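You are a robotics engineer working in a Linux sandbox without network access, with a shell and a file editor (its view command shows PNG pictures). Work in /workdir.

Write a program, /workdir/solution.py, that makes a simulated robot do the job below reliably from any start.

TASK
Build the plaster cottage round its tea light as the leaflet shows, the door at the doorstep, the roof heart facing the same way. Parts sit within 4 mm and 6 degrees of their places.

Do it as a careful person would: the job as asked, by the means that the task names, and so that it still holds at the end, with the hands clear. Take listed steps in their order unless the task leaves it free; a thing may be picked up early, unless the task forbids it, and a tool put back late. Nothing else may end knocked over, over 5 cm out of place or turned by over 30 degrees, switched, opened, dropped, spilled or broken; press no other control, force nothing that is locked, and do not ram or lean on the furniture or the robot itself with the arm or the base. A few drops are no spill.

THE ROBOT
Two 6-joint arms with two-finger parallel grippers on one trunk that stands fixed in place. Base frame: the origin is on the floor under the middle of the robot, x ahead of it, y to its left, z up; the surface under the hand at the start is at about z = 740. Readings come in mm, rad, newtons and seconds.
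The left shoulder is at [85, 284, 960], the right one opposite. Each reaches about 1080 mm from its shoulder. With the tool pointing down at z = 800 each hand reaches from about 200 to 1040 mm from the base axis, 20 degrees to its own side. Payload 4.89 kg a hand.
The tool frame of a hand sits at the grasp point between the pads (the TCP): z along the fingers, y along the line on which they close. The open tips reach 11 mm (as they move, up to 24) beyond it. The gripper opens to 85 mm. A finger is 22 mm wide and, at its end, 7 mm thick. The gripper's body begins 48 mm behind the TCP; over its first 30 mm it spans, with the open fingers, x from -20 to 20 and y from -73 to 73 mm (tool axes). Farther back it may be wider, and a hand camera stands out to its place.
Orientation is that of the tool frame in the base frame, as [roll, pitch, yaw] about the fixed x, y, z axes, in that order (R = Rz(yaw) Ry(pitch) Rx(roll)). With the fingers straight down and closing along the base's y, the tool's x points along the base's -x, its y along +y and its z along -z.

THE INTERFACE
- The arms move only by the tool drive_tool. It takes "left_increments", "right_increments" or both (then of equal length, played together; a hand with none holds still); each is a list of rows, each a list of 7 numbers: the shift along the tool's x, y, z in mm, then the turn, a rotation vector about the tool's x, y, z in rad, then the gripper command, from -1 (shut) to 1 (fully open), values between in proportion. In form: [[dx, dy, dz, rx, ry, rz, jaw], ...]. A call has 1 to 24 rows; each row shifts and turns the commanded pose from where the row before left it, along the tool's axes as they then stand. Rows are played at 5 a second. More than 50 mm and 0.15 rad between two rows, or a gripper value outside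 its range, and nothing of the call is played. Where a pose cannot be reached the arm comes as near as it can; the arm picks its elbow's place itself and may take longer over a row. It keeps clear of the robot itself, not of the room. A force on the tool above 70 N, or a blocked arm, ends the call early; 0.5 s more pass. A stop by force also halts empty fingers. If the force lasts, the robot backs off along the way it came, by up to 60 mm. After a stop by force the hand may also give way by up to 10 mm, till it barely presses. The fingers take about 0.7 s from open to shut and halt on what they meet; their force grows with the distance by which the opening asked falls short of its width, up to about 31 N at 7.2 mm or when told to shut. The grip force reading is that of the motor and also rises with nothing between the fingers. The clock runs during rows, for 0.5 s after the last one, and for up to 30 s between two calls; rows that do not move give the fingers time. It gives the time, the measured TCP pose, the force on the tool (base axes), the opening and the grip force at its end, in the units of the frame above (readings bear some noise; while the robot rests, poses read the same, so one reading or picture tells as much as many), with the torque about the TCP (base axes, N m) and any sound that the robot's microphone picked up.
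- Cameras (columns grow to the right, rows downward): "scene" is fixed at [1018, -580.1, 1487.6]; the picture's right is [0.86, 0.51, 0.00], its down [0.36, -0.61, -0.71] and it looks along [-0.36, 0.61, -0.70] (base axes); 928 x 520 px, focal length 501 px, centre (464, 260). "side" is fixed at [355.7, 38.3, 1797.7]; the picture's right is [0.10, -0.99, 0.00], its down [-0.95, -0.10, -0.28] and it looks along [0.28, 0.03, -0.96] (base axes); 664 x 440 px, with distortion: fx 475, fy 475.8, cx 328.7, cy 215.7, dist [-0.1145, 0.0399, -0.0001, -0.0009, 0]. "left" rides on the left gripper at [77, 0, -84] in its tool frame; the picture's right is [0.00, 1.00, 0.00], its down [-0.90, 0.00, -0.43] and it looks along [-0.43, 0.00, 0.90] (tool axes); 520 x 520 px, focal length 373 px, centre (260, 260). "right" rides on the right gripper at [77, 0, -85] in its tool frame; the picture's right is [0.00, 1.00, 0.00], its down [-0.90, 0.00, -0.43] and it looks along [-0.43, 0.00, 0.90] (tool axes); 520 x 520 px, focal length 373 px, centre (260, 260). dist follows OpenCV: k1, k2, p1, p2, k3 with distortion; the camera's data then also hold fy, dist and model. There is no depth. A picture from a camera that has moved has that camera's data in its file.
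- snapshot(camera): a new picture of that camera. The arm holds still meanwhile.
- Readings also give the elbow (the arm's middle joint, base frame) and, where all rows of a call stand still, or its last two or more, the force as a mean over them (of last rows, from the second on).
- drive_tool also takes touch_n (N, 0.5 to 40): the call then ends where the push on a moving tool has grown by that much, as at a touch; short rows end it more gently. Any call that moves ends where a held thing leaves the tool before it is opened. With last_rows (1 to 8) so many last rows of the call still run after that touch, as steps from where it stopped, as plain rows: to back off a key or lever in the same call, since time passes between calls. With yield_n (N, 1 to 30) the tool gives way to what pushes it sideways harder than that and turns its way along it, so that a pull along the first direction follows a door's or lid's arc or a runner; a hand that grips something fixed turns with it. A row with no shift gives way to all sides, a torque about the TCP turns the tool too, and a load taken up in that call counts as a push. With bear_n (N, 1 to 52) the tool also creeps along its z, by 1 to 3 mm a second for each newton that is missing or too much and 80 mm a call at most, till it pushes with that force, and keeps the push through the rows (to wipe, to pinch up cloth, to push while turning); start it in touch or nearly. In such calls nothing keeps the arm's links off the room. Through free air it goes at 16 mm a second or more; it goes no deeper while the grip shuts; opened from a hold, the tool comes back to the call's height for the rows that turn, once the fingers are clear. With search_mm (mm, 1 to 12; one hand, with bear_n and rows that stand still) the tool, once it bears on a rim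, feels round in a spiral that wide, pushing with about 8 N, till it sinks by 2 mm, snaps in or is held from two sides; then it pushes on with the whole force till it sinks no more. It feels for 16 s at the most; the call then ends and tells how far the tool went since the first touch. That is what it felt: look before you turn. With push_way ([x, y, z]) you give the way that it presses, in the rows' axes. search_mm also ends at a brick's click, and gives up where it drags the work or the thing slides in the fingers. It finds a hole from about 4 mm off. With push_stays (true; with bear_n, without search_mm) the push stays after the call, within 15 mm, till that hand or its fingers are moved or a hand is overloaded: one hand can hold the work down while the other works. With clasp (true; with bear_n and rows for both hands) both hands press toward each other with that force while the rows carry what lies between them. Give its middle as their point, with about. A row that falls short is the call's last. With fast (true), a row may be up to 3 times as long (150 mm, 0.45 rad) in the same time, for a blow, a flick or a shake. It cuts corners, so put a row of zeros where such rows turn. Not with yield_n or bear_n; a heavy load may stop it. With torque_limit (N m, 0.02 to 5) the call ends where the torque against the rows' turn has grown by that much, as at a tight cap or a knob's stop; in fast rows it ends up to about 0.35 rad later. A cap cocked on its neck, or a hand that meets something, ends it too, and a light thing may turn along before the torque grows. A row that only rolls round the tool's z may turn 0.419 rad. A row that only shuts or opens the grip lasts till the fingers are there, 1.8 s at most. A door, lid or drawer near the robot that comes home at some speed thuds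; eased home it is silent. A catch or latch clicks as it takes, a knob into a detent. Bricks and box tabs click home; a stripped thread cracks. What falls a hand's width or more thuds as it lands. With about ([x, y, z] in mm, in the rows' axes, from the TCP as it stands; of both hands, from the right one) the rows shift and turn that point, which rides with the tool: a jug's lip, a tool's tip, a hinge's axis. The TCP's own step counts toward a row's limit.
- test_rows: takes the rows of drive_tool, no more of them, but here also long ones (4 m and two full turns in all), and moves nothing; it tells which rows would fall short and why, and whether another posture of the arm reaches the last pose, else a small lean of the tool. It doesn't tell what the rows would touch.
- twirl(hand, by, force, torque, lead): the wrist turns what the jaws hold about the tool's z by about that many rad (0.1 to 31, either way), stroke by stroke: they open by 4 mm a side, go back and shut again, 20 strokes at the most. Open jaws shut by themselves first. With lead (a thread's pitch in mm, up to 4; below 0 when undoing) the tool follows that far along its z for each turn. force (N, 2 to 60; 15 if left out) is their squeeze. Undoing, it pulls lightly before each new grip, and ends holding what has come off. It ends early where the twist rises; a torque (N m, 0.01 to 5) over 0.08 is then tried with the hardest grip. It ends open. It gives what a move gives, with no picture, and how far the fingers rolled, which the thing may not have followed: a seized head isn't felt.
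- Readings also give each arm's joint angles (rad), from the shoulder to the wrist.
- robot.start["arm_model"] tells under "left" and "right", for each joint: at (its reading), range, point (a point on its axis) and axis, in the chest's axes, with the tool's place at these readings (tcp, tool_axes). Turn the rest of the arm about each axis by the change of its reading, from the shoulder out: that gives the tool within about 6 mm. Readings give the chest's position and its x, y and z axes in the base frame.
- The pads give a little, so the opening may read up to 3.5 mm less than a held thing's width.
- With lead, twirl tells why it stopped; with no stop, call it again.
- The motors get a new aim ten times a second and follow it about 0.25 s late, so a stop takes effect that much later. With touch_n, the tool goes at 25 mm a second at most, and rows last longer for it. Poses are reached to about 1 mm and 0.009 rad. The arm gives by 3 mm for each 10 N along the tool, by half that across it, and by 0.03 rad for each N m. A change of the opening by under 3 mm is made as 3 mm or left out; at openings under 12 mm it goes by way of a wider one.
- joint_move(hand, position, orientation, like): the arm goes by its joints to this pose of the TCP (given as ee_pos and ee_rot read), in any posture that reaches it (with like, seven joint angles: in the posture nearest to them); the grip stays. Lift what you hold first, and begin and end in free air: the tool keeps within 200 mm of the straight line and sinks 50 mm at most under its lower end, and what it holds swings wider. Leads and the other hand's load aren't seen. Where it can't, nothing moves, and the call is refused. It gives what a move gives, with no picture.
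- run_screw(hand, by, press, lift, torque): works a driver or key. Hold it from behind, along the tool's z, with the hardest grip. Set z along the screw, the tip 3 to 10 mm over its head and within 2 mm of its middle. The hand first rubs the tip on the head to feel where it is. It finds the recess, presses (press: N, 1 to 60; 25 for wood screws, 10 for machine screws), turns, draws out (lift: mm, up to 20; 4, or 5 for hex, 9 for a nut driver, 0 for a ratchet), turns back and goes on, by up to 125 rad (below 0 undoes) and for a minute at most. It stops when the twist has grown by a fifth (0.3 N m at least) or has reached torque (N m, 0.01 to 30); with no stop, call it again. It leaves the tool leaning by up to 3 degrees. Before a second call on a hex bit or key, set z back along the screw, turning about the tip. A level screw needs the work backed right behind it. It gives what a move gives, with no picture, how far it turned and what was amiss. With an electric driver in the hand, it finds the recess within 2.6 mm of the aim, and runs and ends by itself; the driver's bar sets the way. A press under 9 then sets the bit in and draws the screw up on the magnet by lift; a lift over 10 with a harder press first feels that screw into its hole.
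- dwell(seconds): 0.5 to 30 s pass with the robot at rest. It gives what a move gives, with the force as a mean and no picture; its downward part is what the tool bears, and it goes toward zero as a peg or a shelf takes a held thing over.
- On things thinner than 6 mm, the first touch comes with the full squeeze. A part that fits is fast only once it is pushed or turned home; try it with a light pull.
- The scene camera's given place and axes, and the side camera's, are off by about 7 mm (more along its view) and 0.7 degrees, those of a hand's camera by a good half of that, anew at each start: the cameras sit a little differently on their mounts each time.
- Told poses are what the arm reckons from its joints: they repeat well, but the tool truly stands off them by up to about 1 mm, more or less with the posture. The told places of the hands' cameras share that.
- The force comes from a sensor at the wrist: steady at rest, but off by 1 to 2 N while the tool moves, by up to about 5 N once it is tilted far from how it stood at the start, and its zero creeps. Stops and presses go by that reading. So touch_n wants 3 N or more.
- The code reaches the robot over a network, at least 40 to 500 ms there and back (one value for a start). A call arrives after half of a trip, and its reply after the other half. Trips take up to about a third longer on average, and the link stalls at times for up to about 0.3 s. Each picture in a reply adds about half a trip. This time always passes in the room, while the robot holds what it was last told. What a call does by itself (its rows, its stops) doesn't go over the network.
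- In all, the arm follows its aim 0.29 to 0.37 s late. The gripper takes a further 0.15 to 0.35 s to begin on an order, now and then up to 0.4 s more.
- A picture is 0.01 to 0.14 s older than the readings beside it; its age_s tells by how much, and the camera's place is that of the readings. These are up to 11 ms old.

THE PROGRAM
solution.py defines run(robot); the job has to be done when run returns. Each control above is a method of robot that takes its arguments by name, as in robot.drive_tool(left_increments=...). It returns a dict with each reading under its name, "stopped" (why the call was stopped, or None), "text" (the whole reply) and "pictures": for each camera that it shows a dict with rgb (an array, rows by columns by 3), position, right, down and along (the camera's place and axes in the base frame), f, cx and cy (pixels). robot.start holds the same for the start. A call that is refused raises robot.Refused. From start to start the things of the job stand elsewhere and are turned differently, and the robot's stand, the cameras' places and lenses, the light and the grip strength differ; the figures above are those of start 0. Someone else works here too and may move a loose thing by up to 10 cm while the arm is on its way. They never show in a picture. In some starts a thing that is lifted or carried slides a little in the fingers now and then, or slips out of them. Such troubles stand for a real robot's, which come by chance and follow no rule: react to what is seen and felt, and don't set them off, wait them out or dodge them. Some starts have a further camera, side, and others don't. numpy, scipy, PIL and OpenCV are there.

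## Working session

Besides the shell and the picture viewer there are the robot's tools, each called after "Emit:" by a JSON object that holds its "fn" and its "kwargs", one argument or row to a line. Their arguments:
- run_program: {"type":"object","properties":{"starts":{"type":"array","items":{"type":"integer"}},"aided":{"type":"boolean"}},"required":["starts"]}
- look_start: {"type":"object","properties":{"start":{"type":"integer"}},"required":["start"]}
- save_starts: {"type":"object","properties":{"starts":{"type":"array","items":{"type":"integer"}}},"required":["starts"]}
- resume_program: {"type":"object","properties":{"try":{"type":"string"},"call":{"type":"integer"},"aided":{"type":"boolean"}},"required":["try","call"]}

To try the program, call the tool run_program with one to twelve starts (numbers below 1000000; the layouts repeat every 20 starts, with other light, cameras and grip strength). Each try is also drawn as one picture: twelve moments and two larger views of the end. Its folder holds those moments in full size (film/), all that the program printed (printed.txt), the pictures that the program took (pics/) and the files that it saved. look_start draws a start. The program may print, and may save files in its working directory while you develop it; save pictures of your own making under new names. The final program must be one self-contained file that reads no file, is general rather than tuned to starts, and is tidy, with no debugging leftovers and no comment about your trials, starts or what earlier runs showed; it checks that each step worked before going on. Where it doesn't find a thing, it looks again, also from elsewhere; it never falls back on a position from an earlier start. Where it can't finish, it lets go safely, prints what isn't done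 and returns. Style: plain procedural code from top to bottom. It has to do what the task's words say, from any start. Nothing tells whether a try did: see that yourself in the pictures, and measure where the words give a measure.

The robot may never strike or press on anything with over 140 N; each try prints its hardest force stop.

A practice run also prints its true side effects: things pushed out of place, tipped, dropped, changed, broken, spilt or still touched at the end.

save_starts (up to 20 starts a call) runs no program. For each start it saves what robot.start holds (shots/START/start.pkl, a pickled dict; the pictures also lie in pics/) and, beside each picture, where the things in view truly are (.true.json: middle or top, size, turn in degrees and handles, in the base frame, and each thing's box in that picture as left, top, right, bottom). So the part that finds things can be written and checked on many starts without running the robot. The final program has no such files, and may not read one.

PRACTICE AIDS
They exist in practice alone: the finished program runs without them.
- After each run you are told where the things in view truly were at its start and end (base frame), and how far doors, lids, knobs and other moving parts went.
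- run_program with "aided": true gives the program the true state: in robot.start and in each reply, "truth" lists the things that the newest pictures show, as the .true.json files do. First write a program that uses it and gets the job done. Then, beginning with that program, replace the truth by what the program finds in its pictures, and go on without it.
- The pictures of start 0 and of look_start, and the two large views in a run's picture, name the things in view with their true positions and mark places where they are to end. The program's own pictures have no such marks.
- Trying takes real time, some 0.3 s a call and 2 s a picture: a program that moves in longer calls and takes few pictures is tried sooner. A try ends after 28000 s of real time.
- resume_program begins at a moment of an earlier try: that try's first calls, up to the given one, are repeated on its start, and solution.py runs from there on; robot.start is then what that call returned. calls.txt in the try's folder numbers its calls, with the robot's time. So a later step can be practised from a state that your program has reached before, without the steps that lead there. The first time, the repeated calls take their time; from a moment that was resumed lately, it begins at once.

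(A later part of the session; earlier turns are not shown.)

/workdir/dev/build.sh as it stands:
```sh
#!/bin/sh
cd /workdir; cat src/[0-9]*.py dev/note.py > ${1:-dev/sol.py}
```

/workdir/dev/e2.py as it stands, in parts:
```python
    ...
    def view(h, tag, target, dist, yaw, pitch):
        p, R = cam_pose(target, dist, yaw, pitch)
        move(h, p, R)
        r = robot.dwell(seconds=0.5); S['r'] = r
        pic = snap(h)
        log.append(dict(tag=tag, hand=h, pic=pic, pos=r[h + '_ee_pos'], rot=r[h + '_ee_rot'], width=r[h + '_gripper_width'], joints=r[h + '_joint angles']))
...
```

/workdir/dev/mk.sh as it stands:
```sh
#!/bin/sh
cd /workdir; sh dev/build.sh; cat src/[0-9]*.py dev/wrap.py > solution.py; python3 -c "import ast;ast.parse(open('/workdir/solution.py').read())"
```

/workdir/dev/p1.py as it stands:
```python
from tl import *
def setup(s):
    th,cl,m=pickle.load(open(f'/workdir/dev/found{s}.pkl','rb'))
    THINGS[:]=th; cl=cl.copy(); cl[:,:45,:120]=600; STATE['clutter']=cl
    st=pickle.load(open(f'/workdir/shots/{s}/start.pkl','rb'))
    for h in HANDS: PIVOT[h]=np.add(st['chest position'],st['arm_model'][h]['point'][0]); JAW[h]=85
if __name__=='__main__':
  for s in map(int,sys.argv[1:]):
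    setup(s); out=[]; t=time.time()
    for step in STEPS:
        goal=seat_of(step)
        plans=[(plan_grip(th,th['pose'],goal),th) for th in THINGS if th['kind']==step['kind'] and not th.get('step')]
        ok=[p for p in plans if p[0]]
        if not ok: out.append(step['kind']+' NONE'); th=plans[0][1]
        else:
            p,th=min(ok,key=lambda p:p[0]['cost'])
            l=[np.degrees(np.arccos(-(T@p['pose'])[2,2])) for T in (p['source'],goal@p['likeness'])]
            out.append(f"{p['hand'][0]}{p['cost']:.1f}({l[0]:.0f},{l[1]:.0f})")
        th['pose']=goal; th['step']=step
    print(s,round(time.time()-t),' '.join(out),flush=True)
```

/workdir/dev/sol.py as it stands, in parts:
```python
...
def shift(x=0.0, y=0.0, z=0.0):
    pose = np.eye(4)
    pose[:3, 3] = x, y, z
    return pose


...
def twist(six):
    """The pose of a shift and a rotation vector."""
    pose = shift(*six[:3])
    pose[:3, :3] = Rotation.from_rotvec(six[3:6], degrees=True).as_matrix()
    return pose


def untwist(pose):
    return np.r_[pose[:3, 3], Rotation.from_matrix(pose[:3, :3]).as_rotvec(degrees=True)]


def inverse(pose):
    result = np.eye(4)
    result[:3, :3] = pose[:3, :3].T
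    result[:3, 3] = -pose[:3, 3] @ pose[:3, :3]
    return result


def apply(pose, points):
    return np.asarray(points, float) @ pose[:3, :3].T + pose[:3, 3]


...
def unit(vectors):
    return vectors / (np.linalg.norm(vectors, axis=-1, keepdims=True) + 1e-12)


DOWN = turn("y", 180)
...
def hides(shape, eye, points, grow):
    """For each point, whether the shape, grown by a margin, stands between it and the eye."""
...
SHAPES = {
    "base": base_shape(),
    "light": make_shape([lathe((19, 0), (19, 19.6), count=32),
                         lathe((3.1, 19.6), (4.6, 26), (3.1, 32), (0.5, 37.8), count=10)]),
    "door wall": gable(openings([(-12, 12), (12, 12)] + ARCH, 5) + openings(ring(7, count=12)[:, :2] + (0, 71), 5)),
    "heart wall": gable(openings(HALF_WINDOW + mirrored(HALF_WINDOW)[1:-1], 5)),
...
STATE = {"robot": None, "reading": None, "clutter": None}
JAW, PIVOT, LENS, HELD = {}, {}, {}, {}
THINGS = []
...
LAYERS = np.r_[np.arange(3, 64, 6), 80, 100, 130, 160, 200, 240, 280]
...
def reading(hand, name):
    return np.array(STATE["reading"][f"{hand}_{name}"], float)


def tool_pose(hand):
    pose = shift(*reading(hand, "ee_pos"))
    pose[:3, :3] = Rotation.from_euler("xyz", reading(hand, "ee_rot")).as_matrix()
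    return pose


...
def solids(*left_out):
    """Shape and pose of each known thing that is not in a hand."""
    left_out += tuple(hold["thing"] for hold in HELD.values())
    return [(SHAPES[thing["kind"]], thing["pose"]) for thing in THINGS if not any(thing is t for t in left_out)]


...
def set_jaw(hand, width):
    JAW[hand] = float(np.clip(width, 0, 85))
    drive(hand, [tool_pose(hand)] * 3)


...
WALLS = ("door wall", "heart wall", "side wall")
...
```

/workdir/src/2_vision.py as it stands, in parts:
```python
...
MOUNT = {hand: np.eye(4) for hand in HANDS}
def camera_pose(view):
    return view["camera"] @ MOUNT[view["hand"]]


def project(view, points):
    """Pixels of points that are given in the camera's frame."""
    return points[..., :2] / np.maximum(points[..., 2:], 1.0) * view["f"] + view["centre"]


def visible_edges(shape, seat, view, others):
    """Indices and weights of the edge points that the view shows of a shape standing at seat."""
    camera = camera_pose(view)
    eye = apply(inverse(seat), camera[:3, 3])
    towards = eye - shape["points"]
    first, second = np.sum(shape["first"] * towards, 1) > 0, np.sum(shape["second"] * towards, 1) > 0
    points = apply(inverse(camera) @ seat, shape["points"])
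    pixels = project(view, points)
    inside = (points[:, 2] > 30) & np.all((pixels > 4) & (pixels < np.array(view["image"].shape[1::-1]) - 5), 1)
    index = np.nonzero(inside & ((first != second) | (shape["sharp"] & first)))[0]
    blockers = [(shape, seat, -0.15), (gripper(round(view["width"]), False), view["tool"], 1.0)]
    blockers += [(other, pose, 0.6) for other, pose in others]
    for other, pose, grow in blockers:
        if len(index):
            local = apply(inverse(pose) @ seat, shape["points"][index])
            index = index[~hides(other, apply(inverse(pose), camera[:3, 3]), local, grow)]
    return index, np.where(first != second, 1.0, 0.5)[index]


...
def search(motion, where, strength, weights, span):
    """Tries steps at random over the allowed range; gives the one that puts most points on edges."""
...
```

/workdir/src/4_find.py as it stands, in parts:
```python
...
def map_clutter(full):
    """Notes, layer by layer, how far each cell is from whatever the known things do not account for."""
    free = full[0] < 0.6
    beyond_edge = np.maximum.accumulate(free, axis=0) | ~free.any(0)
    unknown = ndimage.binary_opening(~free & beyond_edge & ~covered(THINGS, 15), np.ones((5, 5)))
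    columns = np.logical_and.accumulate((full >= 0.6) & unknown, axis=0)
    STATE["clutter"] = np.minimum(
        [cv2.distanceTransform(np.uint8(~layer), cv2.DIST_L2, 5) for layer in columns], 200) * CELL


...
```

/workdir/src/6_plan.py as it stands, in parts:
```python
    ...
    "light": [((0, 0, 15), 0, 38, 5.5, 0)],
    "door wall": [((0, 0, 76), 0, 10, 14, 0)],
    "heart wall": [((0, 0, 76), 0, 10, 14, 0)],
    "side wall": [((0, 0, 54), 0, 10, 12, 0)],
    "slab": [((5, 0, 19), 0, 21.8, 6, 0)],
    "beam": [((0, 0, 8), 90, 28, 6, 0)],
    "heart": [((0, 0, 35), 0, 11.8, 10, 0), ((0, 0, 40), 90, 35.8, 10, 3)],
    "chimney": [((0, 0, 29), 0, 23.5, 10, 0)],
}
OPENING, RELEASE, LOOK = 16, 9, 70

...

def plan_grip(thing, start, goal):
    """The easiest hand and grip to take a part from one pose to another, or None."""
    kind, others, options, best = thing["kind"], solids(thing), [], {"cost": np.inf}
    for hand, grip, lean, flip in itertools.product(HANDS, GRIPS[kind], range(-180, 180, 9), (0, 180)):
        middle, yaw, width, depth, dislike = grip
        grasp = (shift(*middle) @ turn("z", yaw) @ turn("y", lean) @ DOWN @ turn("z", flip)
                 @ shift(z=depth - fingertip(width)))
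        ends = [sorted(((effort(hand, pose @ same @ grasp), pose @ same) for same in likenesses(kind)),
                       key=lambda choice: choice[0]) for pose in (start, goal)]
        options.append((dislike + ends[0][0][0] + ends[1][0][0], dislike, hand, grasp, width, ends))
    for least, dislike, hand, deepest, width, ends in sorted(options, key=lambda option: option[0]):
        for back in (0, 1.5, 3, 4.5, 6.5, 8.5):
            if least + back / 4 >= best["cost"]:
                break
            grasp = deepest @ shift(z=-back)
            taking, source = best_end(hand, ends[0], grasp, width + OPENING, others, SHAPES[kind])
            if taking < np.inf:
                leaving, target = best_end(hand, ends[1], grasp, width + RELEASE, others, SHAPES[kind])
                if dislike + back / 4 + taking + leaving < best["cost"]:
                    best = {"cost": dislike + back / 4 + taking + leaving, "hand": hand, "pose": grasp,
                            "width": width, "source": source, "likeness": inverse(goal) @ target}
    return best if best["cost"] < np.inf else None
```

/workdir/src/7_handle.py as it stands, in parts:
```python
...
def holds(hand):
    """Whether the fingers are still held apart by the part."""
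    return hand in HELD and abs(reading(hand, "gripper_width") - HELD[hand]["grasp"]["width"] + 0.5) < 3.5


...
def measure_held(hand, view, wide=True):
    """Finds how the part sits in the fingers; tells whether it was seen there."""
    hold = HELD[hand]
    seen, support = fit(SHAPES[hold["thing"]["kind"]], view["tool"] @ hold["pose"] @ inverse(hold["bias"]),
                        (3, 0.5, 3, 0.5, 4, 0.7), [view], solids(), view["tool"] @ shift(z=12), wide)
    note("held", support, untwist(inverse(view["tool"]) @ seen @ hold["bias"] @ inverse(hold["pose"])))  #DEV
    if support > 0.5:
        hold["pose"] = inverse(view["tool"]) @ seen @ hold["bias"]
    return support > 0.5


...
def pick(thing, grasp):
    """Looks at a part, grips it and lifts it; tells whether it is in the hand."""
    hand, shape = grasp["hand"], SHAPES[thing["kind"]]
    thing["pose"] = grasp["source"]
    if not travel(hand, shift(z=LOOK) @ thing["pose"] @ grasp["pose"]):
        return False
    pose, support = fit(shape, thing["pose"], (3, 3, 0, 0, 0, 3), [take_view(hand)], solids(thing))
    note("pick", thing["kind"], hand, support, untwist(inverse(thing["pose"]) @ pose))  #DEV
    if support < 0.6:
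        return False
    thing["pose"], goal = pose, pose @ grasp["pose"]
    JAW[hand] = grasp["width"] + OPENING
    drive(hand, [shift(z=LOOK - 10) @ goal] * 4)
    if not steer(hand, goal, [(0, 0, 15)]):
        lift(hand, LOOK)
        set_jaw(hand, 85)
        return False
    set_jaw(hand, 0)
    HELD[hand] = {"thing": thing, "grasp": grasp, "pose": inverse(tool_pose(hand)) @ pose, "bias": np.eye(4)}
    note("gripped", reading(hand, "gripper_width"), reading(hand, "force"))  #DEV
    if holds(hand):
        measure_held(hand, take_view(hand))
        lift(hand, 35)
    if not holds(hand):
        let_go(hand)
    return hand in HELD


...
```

View /workdir/dev/m.png

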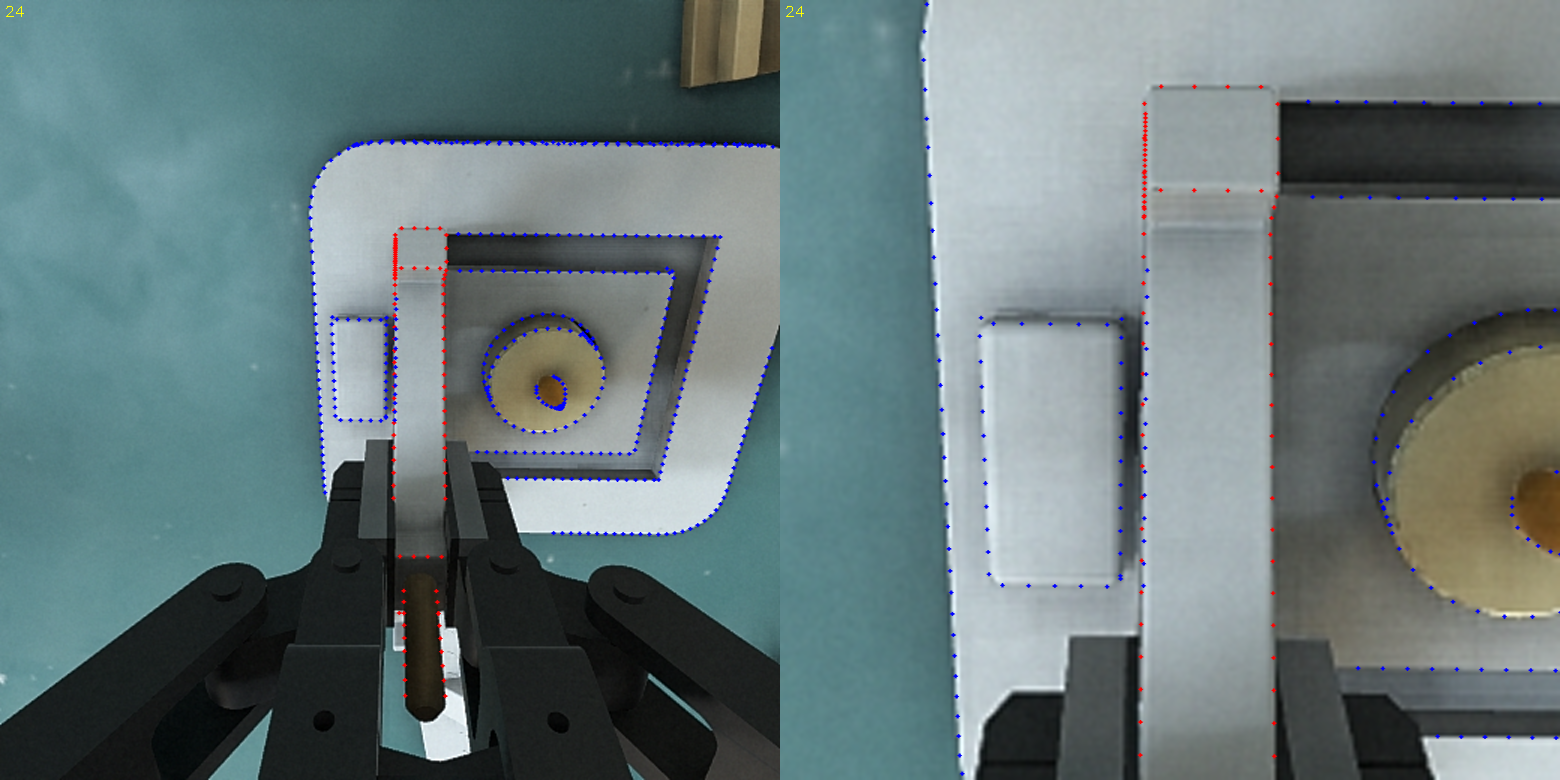

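```bash
cd /workdir; python3 - <<'E'
import re
def sub(f,a,b,c=1):
    s=open(f).read(); assert s.count(a)>=1,(f,a); open(f,'w').write(s.replace(a,b) if c==0 else s.replace(a,b,c))
sub('src/2_vision.py','''    towards = eye - shape["points"]
    first, second = np.sum(shape["first"] * towards, 1) > 0, np.sum(shape["second"] * towards, 1) > 0
''','''    towards = unit(eye - shape["points"])
    first, second = np.sum(shape["first"] * towards, 1) > 0.06, np.sum(shape["second"] * towards, 1) > 0.06
''')
sub('src/4_find.py','''    columns = np.logical_and.accumulate((full >= 0.6) & unknown, axis=0)
''','''    walls = (np.logical_and.accumulate(~free[::-1], axis=0)[::-1] & free.any(0)
             | np.logical_and.accumulate(~free[:, ::-1], axis=1)[:, ::-1] & free.any(1)[:, None])
    columns = np.logical_and.accumulate((full >= 0.6) & unknown & (walls | (LAYERS <= 130)[:, None, None]), axis=0)
''')
E
cat > dev/wrap.py <<'E'


import pickle, traceback, os, re
LOG = open("log.txt", "w")
VIEWS = []
FITS = []
TRUTH = []
CALLS = [0]
def note(*a):
    print(*[np.round(x, 2) if isinstance(x, (np.ndarray, float, np.floating)) else x for x in a], file=LOG, flush=True)
np.set_printoptions(suppress=True, linewidth=200)
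class Spy:
    def __init__(self, robot): self.robot = robot; self.start = robot.start; self.Refused = robot.Refused
    def __getattr__(self, name):
        def call(**k):
            r = getattr(self.robot, name)(**k); CALLS[0] += 1
            m = re.search(r"heard[^\n]*", r.get("text", ""))
            if m: note("!! SOUND", m.group(0), "call", CALLS[0])
            if name == "snapshot": TRUTH[:] = [r.get("truth")]
            return r
        return call
_take_view, _fit, _run = take_view, fit, run
def take_view(hand):
    v = _take_view(hand); v["n"] = len(VIEWS); v["time"] = STATE["reading"]["time"]
    VIEWS.append({**v, "image": v["image"].astype(np.uint8), "mount": MOUNT[hand].copy(), "truth": TRUTH[0], "call": CALLS[0],
                  "things": [(t["kind"], t["pose"].copy(), t.get("step", {}).get("name")) for t in THINGS],
                  "held": {h: (HELD[h]["thing"]["kind"], HELD[h]["pose"].copy()) for h in HELD}})
    note("  view", v["n"], hand, v["time"], "call", CALLS[0])
    return v
def fit(shape, pose, sigma, views, others=(), frame=None, wide=True):
    r = _fit(shape, pose, sigma, views, others, frame, wide)
    if 0 < len(views) <= 4:
        for v in views:
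            idx, w = visible_edges(shape, r[0], v, others)
            FITS.append((v["n"], next((k for k in SHAPES if SHAPES[k] is shape), "cottage"), r[1], pose, r[0],
                         project(v, apply(inverse(camera_pose(v)) @ r[0], shape["points"][idx])).astype(np.float32)))
    return r
def run(robot):
    try:
        _run(Spy(robot))
    except Exception:
        note(traceback.format_exc()); print("CRASH", traceback.format_exc()[-300:])
    note("end", STATE["reading"]["time"])
    pickle.dump((VIEWS, FITS), open("views.pkl", "wb"))
    pickle.dump((THINGS, STATE["clutter"].astype(np.float16), MOUNT, PIVOT, LENS), open("state.pkl", "wb"))
E
grep -n "heard" runs/01[0-5]_start7/*.txt | head -5; df -h /workdir | tail -1; du -sh runs
```

```text
/dev/vda        252G  2.5G   79G   4% /
723M	runs
```

```bash
cd /workdir; cat > dev/sub.py <<'E'
def sub(f,a,b):
    f='/workdir/src/'+f; s=open(f).read(); assert s.count(a)==1,(f,s.count(a),a); open(f,'w').write(s.replace(a,b))
E
cd dev; python3 - <<'E'
from sub import sub
sub('6_plan.py','''def plan_grip(thing, start, goal):''','''def hides_foot(kind, grasp):
    """Whether a wall, held like this, hides its own foot from the hand's camera."""
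    eye = apply(grasp, (70, 0, -84))
    return kind in WALLS[:2] and hides(SHAPES[kind], eye, np.array([(-45.2, 0, 15), (45.2, 0, 15)]), 0).all()


def plan_grip(thing, start, goal):''')
sub('6_plan.py','''        ends = [sorted(''','''        dislike += 5 * hides_foot(kind, grasp)
        ends = [sorted(''')
sub('6_plan.py','''    "door wall": [((0, 0, 76), 0, 10, 14, 0)],
    "heart wall": [((0, 0, 76), 0, 10, 14, 0)],''','''    "door wall": [((x, 0, 75), 0, 10, 14, abs(x) / 40) for x in (0, -10, 10)],
    "heart wall": [((x, 0, 75), 0, 10, 14, abs(x) / 40) for x in (0, -10, 10)],''')
sub('7_handle.py','''    return hand in HELD and abs(reading(hand, "gripper_width") - HELD[hand]["grasp"]["width"] + 0.5) < 3.5''',
'''    return hand in HELD and abs(reading(hand, "gripper_width") - HELD[hand]["grasp"]["width"]) < 1.6''')
sub('7_handle.py','''    seen, support = fit(SHAPES[hold["thing"]["kind"]], view["tool"] @ hold["pose"] @ inverse(hold["bias"]),
                        (3, 0.5, 3, 0.5, 4, 0.7), [view], solids(), view["tool"] @ shift(z=12), wide)
    note("held", support, untwist(inverse(view["tool"]) @ seen @ hold["bias"] @ inverse(hold["pose"])))  #DEV
    if support > 0.5:
        hold["pose"] = inverse(view["tool"]) @ seen @ hold["bias"]''','''    seen, support = fit(SHAPES[hold["thing"]["kind"]], view["tool"] @ hold["pose"],
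                        (3, 0.5, 3, 0.3, 4, 0.5), [view], solids(), view["tool"] @ shift(z=12), wide)
    note("held", support, untwist(inverse(view["tool"] @ hold["first"]) @ seen), reading(hand, "gripper_width"), reading(hand, "finger_force"))  #DEV
    if support > 0.5:
        hold["pose"] = inverse(view["tool"]) @ seen''')
sub('7_handle.py','''    set_jaw(hand, 0)
    HELD[hand] = {"thing": thing, "grasp": grasp, "pose": inverse(tool_pose(hand)) @ pose, "bias": np.eye(4)}
    note("gripped", reading(hand, "gripper_width"), reading(hand, "force"))  #DEV''','''    set_jaw(hand, grasp["width"] - SQUEEZE)
    seated = twist(untwist(inverse(tool_pose(hand)) @ goal) * (1, 0, 1, 0, 1, 0)) @ inverse(grasp["pose"])
    HELD[hand] = {"thing": thing, "grasp": grasp, "pose": seated, "first": seated}
    note("gripped", reading(hand, "gripper_width"), reading(hand, "finger_force"), reading(hand, "force"), untwist(grasp["pose"] @ DOWN))  #DEV''')
sub('6_plan.py','OPENING, RELEASE, LOOK = 16, 9, 70','OPENING, RELEASE, SQUEEZE, LOOK = 16, 9, 2.6, 70')
sub('6_plan.py','((5, 0, 19), 0, 21.8, 6, 0)','((5, 0, 19), 0, 22, 6, 0)')
sub('6_plan.py','((0, 0, 35), 0, 11.8, 10, 0)','((0, 0, 35), 0, 12, 10, 0)')
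sub('6_plan.py','((0, 0, 29), 0, 23.5, 10, 0)','((0, 0, 29), 0, 23, 10, 0)')
E
cd ..; sh dev/mk.sh; OMP_NUM_THREADS=1 python3 dev/p1.py 0 1 2 3 & OMP_NUM_THREADS=1 python3 dev/p1.py 4 5 7 8; wait
```

```text
4 3 r0.3(nan,0) l0.9(9,9) l0.8(9,9) l0.3(0,0) l0.4(nan,0) l2.4(9,26) r2.3(9,26) r0.4(0,0) r1.0(0,0) r0.2(0,0)
0 3 r0.5(9,9) l1.5(9,9) l0.9(9,9) l2.9(9,9) l0.5(0,0) r8.6(45,10) l1.8(9,26) l2.8(18,18) r2.4(27,27) r1.9(18,18)
5 2 l0.3(9,9) l1.1(9,9) l1.1(9,9) l0.3(0,0) l0.3(0,0) r2.3(9,26) l2.5(18,17) r1.1(9,9) r1.1(9,9) r1.4(9,9)
1 2 r0.3(nan,0) l1.0(9,9) l0.9(9,9) l0.3(0,0) l0.3(0,0) r2.1(9,26) l2.8(9,26) r0.4(0,0) r0.7(0,0) l0.0(0,0)
7 2 r0.8(9,9) l1.0(9,9) l1.1(9,9) l0.3(0,0) l0.4(0,0) l2.1(9,26) l2.5(9,26) r0.6(0,0) r0.8(0,0) l0.0(0,0)
2 2 l0.3(9,9) l1.0(9,9) l1.1(9,9) l0.3(0,0) l0.3(0,0) r2.1(9,26) r2.7(18,17) r0.6(nan,0) r0.6(0,0) r0.3(0,0)
8 2 r0.1(0,0) l1.0(9,9) l1.0(9,9) l0.3(0,0) l0.4(0,0) l2.8(9,26) r1.9(9,26) r0.5(0,0) r0.3(0,0) r0.4(0,0)
3 2 l0.0(0,nan) l1.0(9,9) l1.0(9,9) l0.3(0,nan) l0.3(0,nan) r2.0(9,26) r2.7(18,17) r0.5(0,nan) r0.5(0,nan) r0.3(0,nan)/workdir/dev/p1.py:17: RuntimeWarning: invalid value encountered in arccos
  l=[np.degrees(np.arccos(-(T@p['pose'])[2,2])) for T in (p['source'],goal@p['likeness'])]
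/workdir/dev/p1.py:17: RuntimeWarning: invalid value encountered in arccos
  l=[np.degrees(np.arccos(-(T@p['pose'])[2,2])) for T in (p['source'],goal@p['likeness'])]
```

Emit:
{"fn": "run_program", "kwargs": {
  "starts": [1,2,3,7],
  "aided": true
}}

```text
start 1: the program ran to its end; ended at 591 s after 271 calls; force stops 0; side effects: ct ridge is still touched; picture: runs/016_start1/film.png
truly, at the start (base frame, mm): cottage base middle [706.0, 56.0, 752.0], turned -80.0 degrees; battery tea light middle [844.0, -92.0, 759.0], turned 114.0 degrees; cottage heart wall middle [715.0, 384.0, 810.0], turned -115.0 degrees; cottage door wall middle [659.0, 264.0, 810.0], turned -115.0 degrees; cottage side wall middle [652.0, 413.0, 780.0], turned -115.0 degrees; cottage side wall middle [596.0, 294.0, 780.0], turned -115.0 degrees; cottage roof slab middle [676.0, -71.0, 754.0], turned -92.0 degrees; cottage roof slab middle [528.0, -179.0, 754.0], turned 109.0 degrees; cottage ridge beam middle [692.0, -220.0, 746.0], turned -98.0 degrees; cottage chimney middle [556.0, 4.0, 756.0], turned 8.0 degrees; cottage roof heart middle [850.0, -174.0, 764.0], turned -95.0 degrees; wall rack middle [655.0, 339.0, 749.0], turned -115.0 degrees; pink mould half middle [619.0, -417.0, 750.0], turned -87.0 degrees; blue mould half middle [719.0, -417.0, 749.0], turned -87.0 degrees
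truly, at the end (base frame, mm): cottage base middle [706.0, 56.0, 752.0], turned -80.0 degrees; battery tea light middle [706.0, 55.0, 771.0], turned 123.0 degrees; cottage heart wall middle [751.0, 64.0, 814.0], turned 100.0 degrees; cottage door wall middle [662.0, 47.0, 814.0], turned 101.0 degrees; cottage side wall middle [713.0, 16.0, 784.0], turned -170.0 degrees; cottage side wall middle [698.0, 96.0, 784.0], turned -170.0 degrees; cottage roof slab middle [712.0, 22.0, 838.0], turned -80.0 degrees; cottage roof slab middle [702.0, 89.0, 838.0], turned 100.0 degrees; cottage ridge beam middle [707.0, 55.0, 885.0], turned -79.0 degrees; cottage chimney middle [556.0, 4.0, 756.0], turned 8.0 degrees; cottage roof heart middle [850.0, -174.0, 764.0], turned -95.0 degrees; cottage leaflet middle [926.0, 175.0, 873.0], turned -88.0 degrees; wall rack middle [656.0, 339.0, 749.0], turned -115.0 degrees
CRASH (most recent call last):
  File "solution.py", line 1117, in run
    _run(Spy(robot))
    ~~~~^^^^^^^^^^^^
  File "solution.py", line 1070, in run
    if attempt(step):
       ~~~~~~~^^^^^^
  File "solution.py", line 1055, in attempt
    raise SystemError("insert failed")
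SystemError: insert failed

start 2: the program ran to its end; ended at 449 s after 245 calls; force stops 0; side effects: ct side0 is still touched; picture: runs/016_start2/film.png
truly, at the start (base frame, mm): cottage base middle [623.0, 54.0, 752.0], turned -93.0 degrees; battery tea light middle [804.0, -1.0, 759.0], turned 8.0 degrees; cottage heart wall middle [717.0, 372.0, 810.0], turned -81.0 degrees; cottage door wall middle [738.0, 242.0, 810.0], turned -81.0 degrees; cottage side wall middle [648.0, 360.0, 780.0], turned -81.0 degrees; cottage side wall middle [669.0, 230.0, 780.0], turned -81.0 degrees; cottage roof slab middle [777.0, -80.0, 754.0], turned 99.0 degrees; cottage roof slab middle [832.0, -296.0, 754.0], turned -110.0 degrees; cottage ridge beam middle [615.0, -103.0, 746.0], turned 53.0 degrees; cottage chimney middle [665.0, -264.0, 756.0], turned 150.0 degrees; cottage roof heart middle [725.0, -204.0, 764.0], turned 39.0 degrees; wall rack middle [693.0, 301.0, 749.0], turned -81.0 degrees; pink mould half middle [619.0, -417.0, 750.0], turned -87.0 degrees; blue mould half middle [719.0, -417.0, 749.0], turned -87.0 degrees
truly, at the end (base frame, mm): cottage base middle [623.0, 54.0, 752.0], turned -93.0 degrees; battery tea light middle [623.0, 54.0, 771.0], turned 16.0 degrees; cottage heart wall middle [668.0, 53.0, 814.0], turned -93.0 degrees; cottage door wall middle [565.0, 58.0, 814.0], turned -93.0 degrees; cottage side wall middle [624.0, 95.0, 797.0], turned -3.0 degrees; cottage side wall middle [621.0, 15.0, 784.0], turned -3.0 degrees; cottage roof slab middle [777.0, -80.0, 754.0], turned 99.0 degrees; cottage roof slab middle [832.0, -296.0, 754.0], turned -110.0 degrees; cottage ridge beam middle [615.0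, -103.0, 746.0], turned 53.0 degrees; cottage chimney middle [665.0, -264.0, 756.0], turned 150.0 degrees; cottage roof heart middle [725.0, -204.0, 764.0], turned 39.0 degrees; wall rack middle [693.0, 301.0, 749.0], turned -81.0 degrees; cottage leaflet middle [973.0, 75.0, 873.0], turned -90.0 degrees; pink mould half middle [619.0, -417.0, 750.0], turned -87.0 degrees
CRASH (most recent call last):
  File "solution.py", line 1117, in run
    _run(Spy(robot))
    ~~~~^^^^^^^^^^^^
  File "solution.py", line 1070, in run
    if attempt(step):
       ~~~~~~~^^^^^^
  File "solution.py", line 1055, in attempt
    raise SystemError("insert failed")
SystemError: insert failed

start 3: the program ran to its end; ended at 706 s after 330 calls; force stops 0; side effects: none; picture: runs/016_start3/film.png
truly, at the start (base frame, mm): cottage base middle [659.0, 43.0, 752.0], turned -86.0 degrees; battery tea light middle [797.0, 47.0, 759.0], turned -176.0 degrees; cottage heart wall middle [675.0, 390.0, 810.0], turned -106.0 degrees; cottage door wall middle [639.0, 263.0, 810.0], turned -106.0 degrees; cottage side wall middle [607.0, 408.0, 780.0], turned -106.0 degrees; cottage side wall middle [572.0, 281.0, 780.0], turned -106.0 degrees; cottage roof slab middle [596.0, -81.0, 754.0], turned -96.0 degrees; cottage roof slab middle [665.0, -212.0, 754.0], turned 96.0 degrees; cottage ridge beam middle [789.0, -138.0, 746.0], turned -29.0 degrees; cottage chimney middle [487.0, -244.0, 756.0], turned 111.0 degrees; cottage roof heart middle [799.0, -294.0, 764.0], turned -36.0 degrees; wall rack middle [623.0, 336.0, 749.0], turned -106.0 degrees; pink mould half middle [619.0, -417.0, 750.0], turned -87.0 degrees; blue mould half middle [719.0, -417.0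, 749.0], turned -87.0 degrees
truly, at the end (base frame, mm): cottage base middle [659.0, 43.0, 752.0], turned -86.0 degrees; battery tea light middle [658.0, 43.0, 771.0], turned 172.0 degrees; cottage heart wall middle [704.0, 46.0, 814.0], turned 94.0 degrees; cottage door wall middle [613.0, 41.0, 814.0], turned 93.0 degrees; cottage side wall middle [660.0, 3.0, 784.0], turned -176.0 degrees; cottage side wall middle [656.0, 83.0, 784.0], turned -177.0 degrees; cottage roof slab middle [662.0, 10.0, 838.0], turned -87.0 degrees; cottage roof slab middle [658.0, 78.0, 838.0], turned 93.0 degrees; cottage ridge beam middle [658.0, 44.0, 858.0], turned -87.0 degrees; cottage chimney middle [487.0, -244.0, 756.0], turned 111.0 degrees; cottage roof heart middle [799.0, -294.0, 764.0], turned -36.0 degrees; pink mould half middle [619.0, -417.0, 750.0], turned -87.0 degrees; wall rack middle [623.0, 336.0, 749.0], turned -106.0 degrees
Not done: ridge beam

start 7: the program ran to its end; ended at 909 s after 429 calls; force stops 0; side effects: none; picture: runs/016_start7/film.png
truly, at the start (base frame, mm): cottage base middle [542.0, 93.0, 752.0], turned -90.0 degrees; battery tea light middle [896.0, -160.0, 759.0], turned -161.0 degrees; cottage heart wall middle [636.0, 389.0, 810.0], turned -80.0 degrees; cottage door wall middle [658.0, 259.0, 810.0], turned -80.0 degrees; cottage side wall middle [567.0, 377.0, 780.0], turned -80.0 degrees; cottage side wall middle [589.0, 247.0, 780.0], turned -80.0 degrees; cottage roof slab middle [526.0, -85.0, 754.0], turned 8.0 degrees; cottage roof slab middle [711.0, -49.0, 754.0], turned -8.0 degrees; cottage ridge beam middle [664.0, -213.0, 746.0], turned -101.0 degrees; cottage chimney middle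 [668.0, 101.0, 756.0], turned 178.0 degrees; cottage roof heart middle [721.0, -146.0, 764.0], turned -22.0 degrees; wall rack middle [612.0, 318.0, 749.0], turned -80.0 degrees; cottage leaflet middle [927.0, 132.0, 873.0], turned -88.0 degrees; pink mould half middle [569.0, -367.0, 750.0], turned -87.0 degrees; blue mould half middle [669.0, -367.0, 749.0], turned -87.0 degrees
truly, at the end (base frame, mm): cottage base middle [540.0, 94.0, 752.0], turned -90.0 degrees; battery tea light middle [539.0, 93.0, 771.0], turned -147.0 degrees; cottage heart wall middle [585.0, 94.0, 814.0], turned 90.0 degrees; cottage door wall middle [494.0, 93.0, 814.0], turned -89.0 degrees; cottage side wall middle [538.0, 133.0, 784.0], turned -180.0 degrees; cottage side wall middle [540.0, 53.0, 784.0], turned 0.0 degrees; cottage roof slab middle [539.0, 128.0, 838.0], turned 91.0 degrees; cottage roof slab middle [539.0, 60.0, 838.0], turned -89.0 degrees; cottage ridge beam middle [539.0, 93.0, 858.0], turned -90.0 degrees; cottage chimney middle [585.0, 94.0, 881.0], turned 172.0 degrees; cottage roof heart middle [494.0, 94.0, 888.0], turned 91.0 degrees; pink mould half middle [569.0, -367.0, 750.0], turned -87.0 degrees; wall rack middle [612.0, 318.0, 749.0], turned -80.0 degrees
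```

```bash
cd /workdir; cat > dev/lg.sh <<'E'
#!/bin/sh
# lg.sh run [from-pattern]
f=$(ls -d /workdir/runs/*$1 | tail -1)/log.txt
if [ -n "$2" ]; then sed -n "/$2/,\$p" $f; else cat $f; fi | grep -v "^steer" | sed 's/stopped in row \([0-9]*\) ([a-z]* hand): the force on the tool changed by as much as was asked; the commanded pose now lies on the row.s line, as far along as the tool got/touch \1/' | tr -s ' ' | cut -c1-190 | awk '/^ view/{printf "v%s c%s ", $2,$6; next}{print}'
E
chmod +x dev/lg.sh; dev/lg.sh 016_start7 | grep -v "^stopped right touch\|^stopped left touch"
```

```text
v0 c5 v1 c7 v2 c9 v3 c11 v4 c13 v5 c15 v6 c18 v7 c20 v8 c22 v9 c24 v10 c26 v11 c28 calibrate left 4 [-6.32 1.73 -5.6 -0.21 -0.11 -0.15 0.3 -0.92 -0.88] 0.14
v12 c31 v13 c33 v14 c35 v15 c37 calibrate left 8 [-5.7 2.3 -5.38 -0.15 -0.18 -0.21 0.22 -0.21 0.06] 0.16
calibrate right 3 [ 0.53 0.32 -8.48 -0.36 -0.11 0.18 1.4 -0.81 0.1 ] 0.21
v16 c41 v17 c43 v18 c45 v19 c47 calibrate right 7 [-0.06 2.48 -7.13 -0.14 -0.07 0.25 -0.79 -0.13 -0.11] 0.19
stock [('leaflet', 928.0, 132.0, 0.82), ('leaflet', 934.0, -574.0, 0.76), ('base', 541.0, 93.0, 0.96), ('rack', 612.0, 318.0, 0.76), ('side wall', 566.0, 377.0, 0.96), ('side wall', 588.0, 2
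===== tea light 133.7
v20 c50 pick light right 0.98 [ 0.11 -0.4 0. 0. 0. 0.12]
gripped 38.0 16.3 [-0.6 0.7 -0.7] [ 2.74 0. 32.29 -14.12 0. -179.45]
v21 c57 held 0.92 [-0.89 -0.92 -0.7 0.07 -1.97 0.04] 38.0 16.3
v22 c60 held 0.91 [-0.94 -0.99 -0.79 0.12 -2.18 0.06] 38.0 16.5
cottage 0.99 [-0.61 0.39 0.13 0. 0. -0.05] 740.13
v23 c62 held 0.93 [-0.83 -0.97 -0.65 0.18 -2.1 0.08] 38.0 17.5
cottage 0.99 [ 0.25 0. -0.11 0. 0. 0.01] 740.02
lowered -0.28 [0.3 1.3 0. ] [-0.06 -0.13 -0.01] [ -0.04 0.12 -0.28 -0.02 0.24 -59.65]
v24 c71 cottage 0.99 [-0.08 0.12 0.14 0. 0. -0.02] 740.17
inspect tea light 0.94 [ 0.34 -0.7 0. 0. 0. 0.23]
===== door wall 190.3
v25 c75 pick door wall left 0.99 [ 0.06 -0.13 0. 0. 0. 0.18]
gripped 10.0 21.5 [ 0.4 -0.1 1. ] [-11.68 0. 85.62 0. -9. 0. ]
v26 c79 held 0.95 [-2.47 0.36 0.08 0.27 1.14 -0.11] 10.0 21.5
v27 c82 held 0.88 [-0.63 0.67 0.24 0.46 0. -0.03] 10.0 21.3
cottage 0.96 [ 0.7 -0.62 -0.37 0. 0. -0.06] 739.79
v28 c84 held 0.97 [-0.59 0.75 0.27 0.5 -0.05 0.02] 10.0 21.3
cottage 0.97 [ 0.01 -0.13 -0.08 0. 0. -0.03] 739.72
lowered 7.01 [ 0.7 0.2 -0.3] [ 0. 0.01 -0.03] [-0.53 0.23 7.01 -0.21 0.18 0.12]
v29 c92 held 1.0 [-0.66 0.73 0.42 0.5 -0.05 0.02] 10.0 21.0
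cottage 0.96 [-0.09 0.04 0.02 0. 0. 0.07] 739.74
lowered 7.94 [-0.1 0.2 -0.7] [-0.03 -0.02 0.01] [-0.16 0.18 7.94 -0.1 0.17 -0.28]
v30 c101 held 1.0 [-0.58 0.7 0.43 0.48 -0.11 0.18] 10.0 20.7
cottage 0.96 [ 0.01 -0.39 -0.03 0. 0. -0.08] 739.71
lowered 0.65 [-0.8 -0.3 1.2] [ 0. -0.14 0.03] [-0.7 0.88 0.65 0.16 0.29 0.06]
v31 c110 cottage 0.98 [0.08 0.06 0.3 0. 0. 0.02] 740.01
inspect door wall 0.98 [ 0.59 -0.51 0. 0. 0. -0.12]
===== heart wall 260.8
v32 c113 pick heart wall left 0.99 [-0.35 -0.21 0. 0. 0. 0.07]
gripped 10.0 26.0 [-0.7 0.2 -1. ] [ 11.68 0. 85.62 -14.12 0. -179.45]
v33 c118 held 0.93 [ 2.48 -0.19 4.2 0.07 0.33 0.59] 10.0 26.0
v34 c122 held 0.93 [ 2.24 -0.27 3.35 0.08 0.2 0.67] 10.0 25.5
cottage 0.94 [-0.23 -0.29 0.23 0. 0. -0.05] 740.24
v35 c127 held 0.92 [ 2.05 -0.23 2.69 0.12 0.13 0.64] 10.0 25.1
cottage 0.9 [ 0.08 -0. -0.15 0. 0. 0.01] 740.09
lowered 10.78 [-0.1 0.2 1.2] [-0.06 -0.05 0.01] [ -0.22 -0.13 10.78 -0.02 0.33 179.77]
v36 c135 held 0.93 [ 4.61 -0.22 0.21 0.16 -2.13 0.63] 10.0 25.3
cottage 0.9 [ 0.02 -0.01 -0.09 0. 0. -0. ] 740.0
lowered 6.52 [0.1 0.7 0.9] [-0.02 -0.12 0.03] [ 0.12 0.42 6.52 0.1 -0.04 179.92]
v37 c144 held 0.97 [ 1.19 -0.44 0.07 -0.2 -0.06 0.08] 10.0 25.8
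cottage 0.91 [-0.12 0.08 0.04 0. 0. -0.03] 740.04
lowered 6.84 [0.2 0.7 1.1] [-0.01 -0.05 0. ] [ -0.04 0.42 6.84 0. -0.18 -179.77]
v38 c153 held 0.93 [ 0.9 -0.53 -0.03 -0.28 0.13 0.03] 10.0 24.8
cottage 0.91 [-0.04 -0.02 -0.05 0. 0. 0.02] 739.99
lowered 8.18 [-0.1 -0.7 0.7] [ 0.05 -0.15 0.01] [ 0.03 -0.29 8.18 0.21 -0.06 -179.96]
v39 c158 held 0.96 [ 1.04 -0.42 -0.29 -0.08 -0.09 0.15] 10.0 25.2
cottage 0.92 [ 0.05 -0.06 0.49 0. 0. 0.01] 740.48
lowered 7.23 [0.7 0.2 1.7] [ 0.01 -0.01 0. ] [ 1.05 -0.05 7.23 0.14 0.01 179.85]
v40 c165 held 0.95 [ 1.07 -0.29 0.18 0.08 0.03 0.4 ] 10.0 25.6
cottage 0.9 [-0.21 0.13 -0.24 0. 0. -0.01] 740.24
lowered 0.02 [ 0.4 -0.6 1.4] [ 0.07 -0.07 0.03] [ -0.56 0.55 0.02 -0.13 0.1 -179.8 ]
v41 c171 cottage 0.95 [ 0.35 -0. -0.4 0. 0. 0.03] 739.84
inspect heart wall 0.99 [-0.09 -0.5 0. 0. 0. -0.26]
===== first side wall 357.4
v42 c173 pick side wall left 1.0 [-0.27 -0.34 0. 0. 0. 0.05]
gripped 10.0 25.8 [-0.4 -0.3 0.3] [-0. 0. 66.75 0. -0. 0. ]
v43 c177 held 1.0 [-0.49 0.29 0.13 0.33 0.05 -0.31] 10.0 25.8
v44 c180 held 0.99 [-0.04 0.41 -0.34 0.32 0.29 -0.14] 10.0 26.7
cottage 0.9 [-0.09 0.22 0.26 0. 0. -0.04] 740.09
v45 c182 held 0.99 [-0.38 0.4 0.03 0.38 0.38 0.09] 10.0 26.4
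cottage 0.9 [-0.31 0.01 -0.21 0. 0. -0. ] 739.89
v46 c189 held 1.0 [ 1.01 0.58 -0.73 0.36 -0.99 -0.09] 10.0 26.3
cottage 0.87 [ 0.18 0.03 0.23 0. 0. -0.07] 740.12
lowered -0.36 [ 0.2 -0.2 1.1] [ 0.06 -0.15 0. ] [ 0.38 -0.49 -0.36 -0.14 0.04 -0.04]
v47 c198 cottage 0.89 [-0.22 -0.15 -0.04 0. 0. 0.12] 740.07
inspect first side wall 1.0 [-1.03 -0.77 0. 0. 0. -0.14]
===== second side wall 407.1
v48 c200 pick side wall left 1.0 [0.13 0.49 0. 0. 0. 0.22]
gripped 10.0 24.1 [ 0.3 -0.6 -0.3] [-0. 0. 66.75 0. -0. 0. ]
v49 c205 held 0.95 [-0.87 0.05 0.27 0.13 -0.38 0.37] 10.0 24.1
v50 c208 held 1.0 [-0.83 -0.12 0.2 -0.15 -0.32 0.38] 10.0 23.7
cottage 0.91 [ 0.44 0.07 -0.09 0. 0. -0.02] 739.98
v51 c211 held 1.0 [-0.87 -0.15 0.21 -0.19 -0.28 0.36] 10.0 23.9
cottage 0.9 [-0.16 -0.02 -0.05 0. 0. -0. ] 739.93
v52 c215 held 0.96 [ 1.46 0.11 -1.25 -0.2 -1.56 -0. ] 10.0 24.0
cottage 0.87 [-0.03 0.25 -0.02 0. 0. -0. ] 739.91
lowered 5.22 [ 2.9 -0.5 -1.4] [ 0.07 -0.23 0.01] [ -1.09 0.1 5.22 -0.29 -0. -179.93]
v53 c221 held 0.96 [ 2.9 0.12 -2.29 -0.2 -2.27 -0.09] 10.0 24.2
cottage 0.53 [ 0.1 -0.32 0.09 0. 0. 0.3 ] 740.01
lowered 9.63 [ 1.8 -0.7 -2. ] [ 0.14 -0.32 -0.01] [ 0.2 0.12 9.63 0.49 0.29 -179.84]
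v54 c230 held 1.0 [ 4.65 0.07 -2.24 -0.21 -4.32 -0.11] 10.0 24.0
cottage 0.54 [-0.34 -0.67 -0.14 0. 0. 0.38] 739.87
lowered -2.38 [-0.5 -0.3 -0.4] [ 0. -0.11 0. ] [ 0.44 0.78 -2.38 0.21 -0.01 179.85]
v55 c239 cottage 0.88 [-0.31 -1.38 0.39 0. 0. 0.23] 740.26
inspect second side wall 1.0 [ 1.01 0.82 0. 0. 0. -0.25]
===== first roof slab 477.3
v56 c241 pick slab left 0.99 [-0.48 -0.19 0. 0. 0. -0.18]
gripped 22.0 16.8 [ 0.5 -0.8 0.2] [ 1.88 0. 38.69 0. -9. 0. ]
v57 c246 held 0.97 [-0.13 0.18 -0.74 0.04 -0.12 -0.09] 22.0 16.8
stopped left stopped in row 6 (left hand): the held thing left the tool; the commanded pose is now the measured one [711.7 -48.5 814. ] [ 0.7 -0.6 0. ]
v58 c254 v59 c256 v60 c258 v61 c260 v62 c262 v63 c264 v64 c267 v65 c269 v66 c271 v67 c273 v68 c275 v69 c277 stock [('leaflet', 928.0, 132.0, 0.87), ('leaflet', 934.0, -574.0, 0.82), ('rack', 611.0, 318.0, 0.95), ('base', 539.0, 94.0, 0.74), ('side wall', 537.0, 133.0, 0.96), ('side wall', 538.0, 5
v70 c280 pick slab left 0.99 [-0.47 -0.02 0. 0. 0. -0.12]
gripped 22.0 16.8 [ 0.9 -0.9 3.1] [ 1.88 0. 38.69 0. -9. 0. ]
v71 c285 held 0.97 [ 0.27 0.23 -0.47 0.15 -0.1 -0.11] 22.0 16.8
v72 c288 held 0.89 [ 0.36 0.22 -0.54 0.17 -0.21 -0.13] 22.0 16.4
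cottage 0.89 [ 0.13 -0.25 0.1 0. 0. 0.01] 740.1
v73 c290 held 0.9 [ 0.34 0.22 -0.51 0.18 -0.09 -0.13] 22.0 16.3
cottage 0.87 [ 0.05 0.26 0.19 0. 0. -0.06] 740.29
lowered 1.06 [-0.3 -0.9 -2.3] [ 0.17 -0.06 0.01] [-1.17 0.03 0.48 -0.18 0.15 -0.12]
v74 c299 cottage 0.92 [-0.12 -0.15 -0.45 0. 0. -0.03] 739.84
inspect first roof slab 0.95 [ 0.01 -0.8 0. 0. 0. 0.41]
===== second roof slab 619.5
v75 c301 pick slab left 0.97 [-0.52 -0.49 0. 0. 0. -0.04]
gripped 22.0 16.8 [ 1. -0.3 0.3] [ 1.88 0. 38.69 0. -9. 0. ]
v76 c305 held 0.98 [ 0.17 0.12 -0.86 -0.02 -0.23 -0.06] 22.0 16.8
v77 c308 held 0.98 [ 1.28 0.2 -2.65 -0.1 -1.91 -0.1 ] 22.0 16.8
cottage 0.91 [-0.21 -0.06 1.23 0. 0. -0.02] 741.07
v78 c313 held 0.97 [ 1.28 0.22 -2.64 -0.14 -2.01 -0.17] 22.0 16.7
cottage 0.92 [ 0.07 -0.01 -0.19 0. 0. 0.03] 740.88
lowered 0.41 [-0.2 -0.5 3.6] [ 0.11 -0.05 0.08] [-0.27 -0.91 0.32 -0.22 0. 0.09]
v79 c319 cottage 0.93 [ 0.21 0.01 -0.3 0. 0. -0.06] 740.59
inspect second roof slab 0.94 [0.73 0.06 0. 0. 0. 0.25]
===== ridge beam 658.3
v80 c323 pick beam right 1.0 [-0.2 0.21 0. 0. 0. 0.06]
gripped 28.1 16.8 [-0.6 0.9 -0.6] [-0. -0. 26.04 0. -0. 90. ]
v81 c328 held 0.97 [-1.07 0.28 0.2 0.03 0. -0.06] 28.1 16.8
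v82 c331 held 0.89 [-1.09 0.27 0.22 0.02 0.01 -0.09] 28.1 16.5
cottage 0.94 [-0.31 0.99 0.17 0. 0. 0.18] 740.75
v83 c336 held 0.93 [-1.07 0.43 -0.09 0.23 -0. -0.05] 28.1 16.9
cottage 0.92 [-0.39 -0.31 0.31 0. 0. -0.05] 741.06
lowered -0.55 [-0.8 0.6 -0.6] [-0.08 -0.11 0.03] [-0.21 -0.28 -0.55 0.06 -0.04 -0.4 ]
v84 c345 cottage 0.96 [ 0.14 0.57 -0.21 0. 0. -0.07] 740.85
inspect ridge beam 0.98 [ 0. -0.84 0. 0. 0. -0.35]
===== roof heart 712.8
v85 c347 pick heart right 1.0 [-0.46 -0.52 0. 0. 0. 0.02]
gripped 12.0 18.7 [-0.4 0.2 -0.7] [ -0. 0. 49.74 -0. -0. -180. ]
v86 c351 held 0.99 [ 0.07 -0.84 0.34 0.1 -0.97 -0.24] 12.0 18.7
v87 c354 held 0.86 [-0.24 -0.95 -0.22 0.18 0.11 -0.27] 12.0 18.3
cottage 0.93 [ 0.04 -0.35 0.22 0. 0. 0.06] 741.08
v88 c357 held 0.93 [ 0.19 -0.94 0.7 0.22 0.09 -0.3 ] 12.0 18.1
cottage 0.92 [ 0.14 0.21 0.03 0. 0. -0.08] 741.1
lowered -0.09 [-0.8 0.8 -0.4] [-0.11 -0.1 0.01] [ 0.52 0.16 -0.09 0.02 -0.03 0.08]
v89 c366 cottage 0.97 [ 0.03 0.02 -0.02 0. 0. 0.04] 741.08
inspect roof heart 0.96 [-0.91 0.25 0. 0. 0. -0.1 ]
===== chimney 754.1
v90 c371 pick chimney left 0.86 [ 0.16 0.13 0. 0. 0. -0.24]
stopped left stopped in row 3 (left hand): the held thing left the tool; the commanded pose is now the measured one [667.2 101.4 783.1] [-0.5 0. -0.5]
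gripped 21.2 24.1 [-0.5 0. -0.5] [ -0. 0. 43.38 -0. -0. -180. ]
v91 c382 v92 c384 v93 c386 v94 c388 v95 c390 v96 c392 v97 c395 v98 c397 v99 c399 v100 c401 v101 c403 v102 c405 stock [('leaflet', 928.0, 132.0, 0.86), ('leaflet', 934.0, -574.0, 0.81), ('rack', 611.0, 318.0, 0.95), ('base', 539.0, 94.0, 0.57), ('side wall', 537.0, 133.0, 0.96), ('side wall', 538.0, 5
v103 c407 pick chimney left 0.88 [ 0.21 0.16 0. 0. 0. -0.02]
gripped 22.8 20.5 [-0.4 -0.1 -0.5] [ -0. 0. 43.38 -0. -0. -180. ]
v104 c412 held 0.93 [ 0.16 -0.18 0.64 -0.02 0.08 0. ] 22.8 20.5
v105 c415 held 0.95 [ 0.24 -0.19 0.59 -0.03 -0.13 0. ] 22.8 20.8
cottage 0.96 [-0.05 0.13 0.41 0. 0. -0.15] 740.41
v106 c419 held 0.94 [ 0.06 -0.15 0.46 0.01 0.04 0.01] 22.8 20.5
cottage 0.94 [-0.12 0.16 -0.1 0. 0. 0.04] 740.3
lowered 0.56 [-0.5 -0.5 0.4] [ 0.07 -0.06 0. ] [ 0.45 0.75 0.56 0.41 -0.25 -105.31]
v107 c428 cottage 0.93 [ 0.11 -0.02 0.05 0. 0. 0.01] 740.35
inspect chimney 0.81 [ 0.32 0.92 0. 0. 0. -0.07]
end 908.9
```

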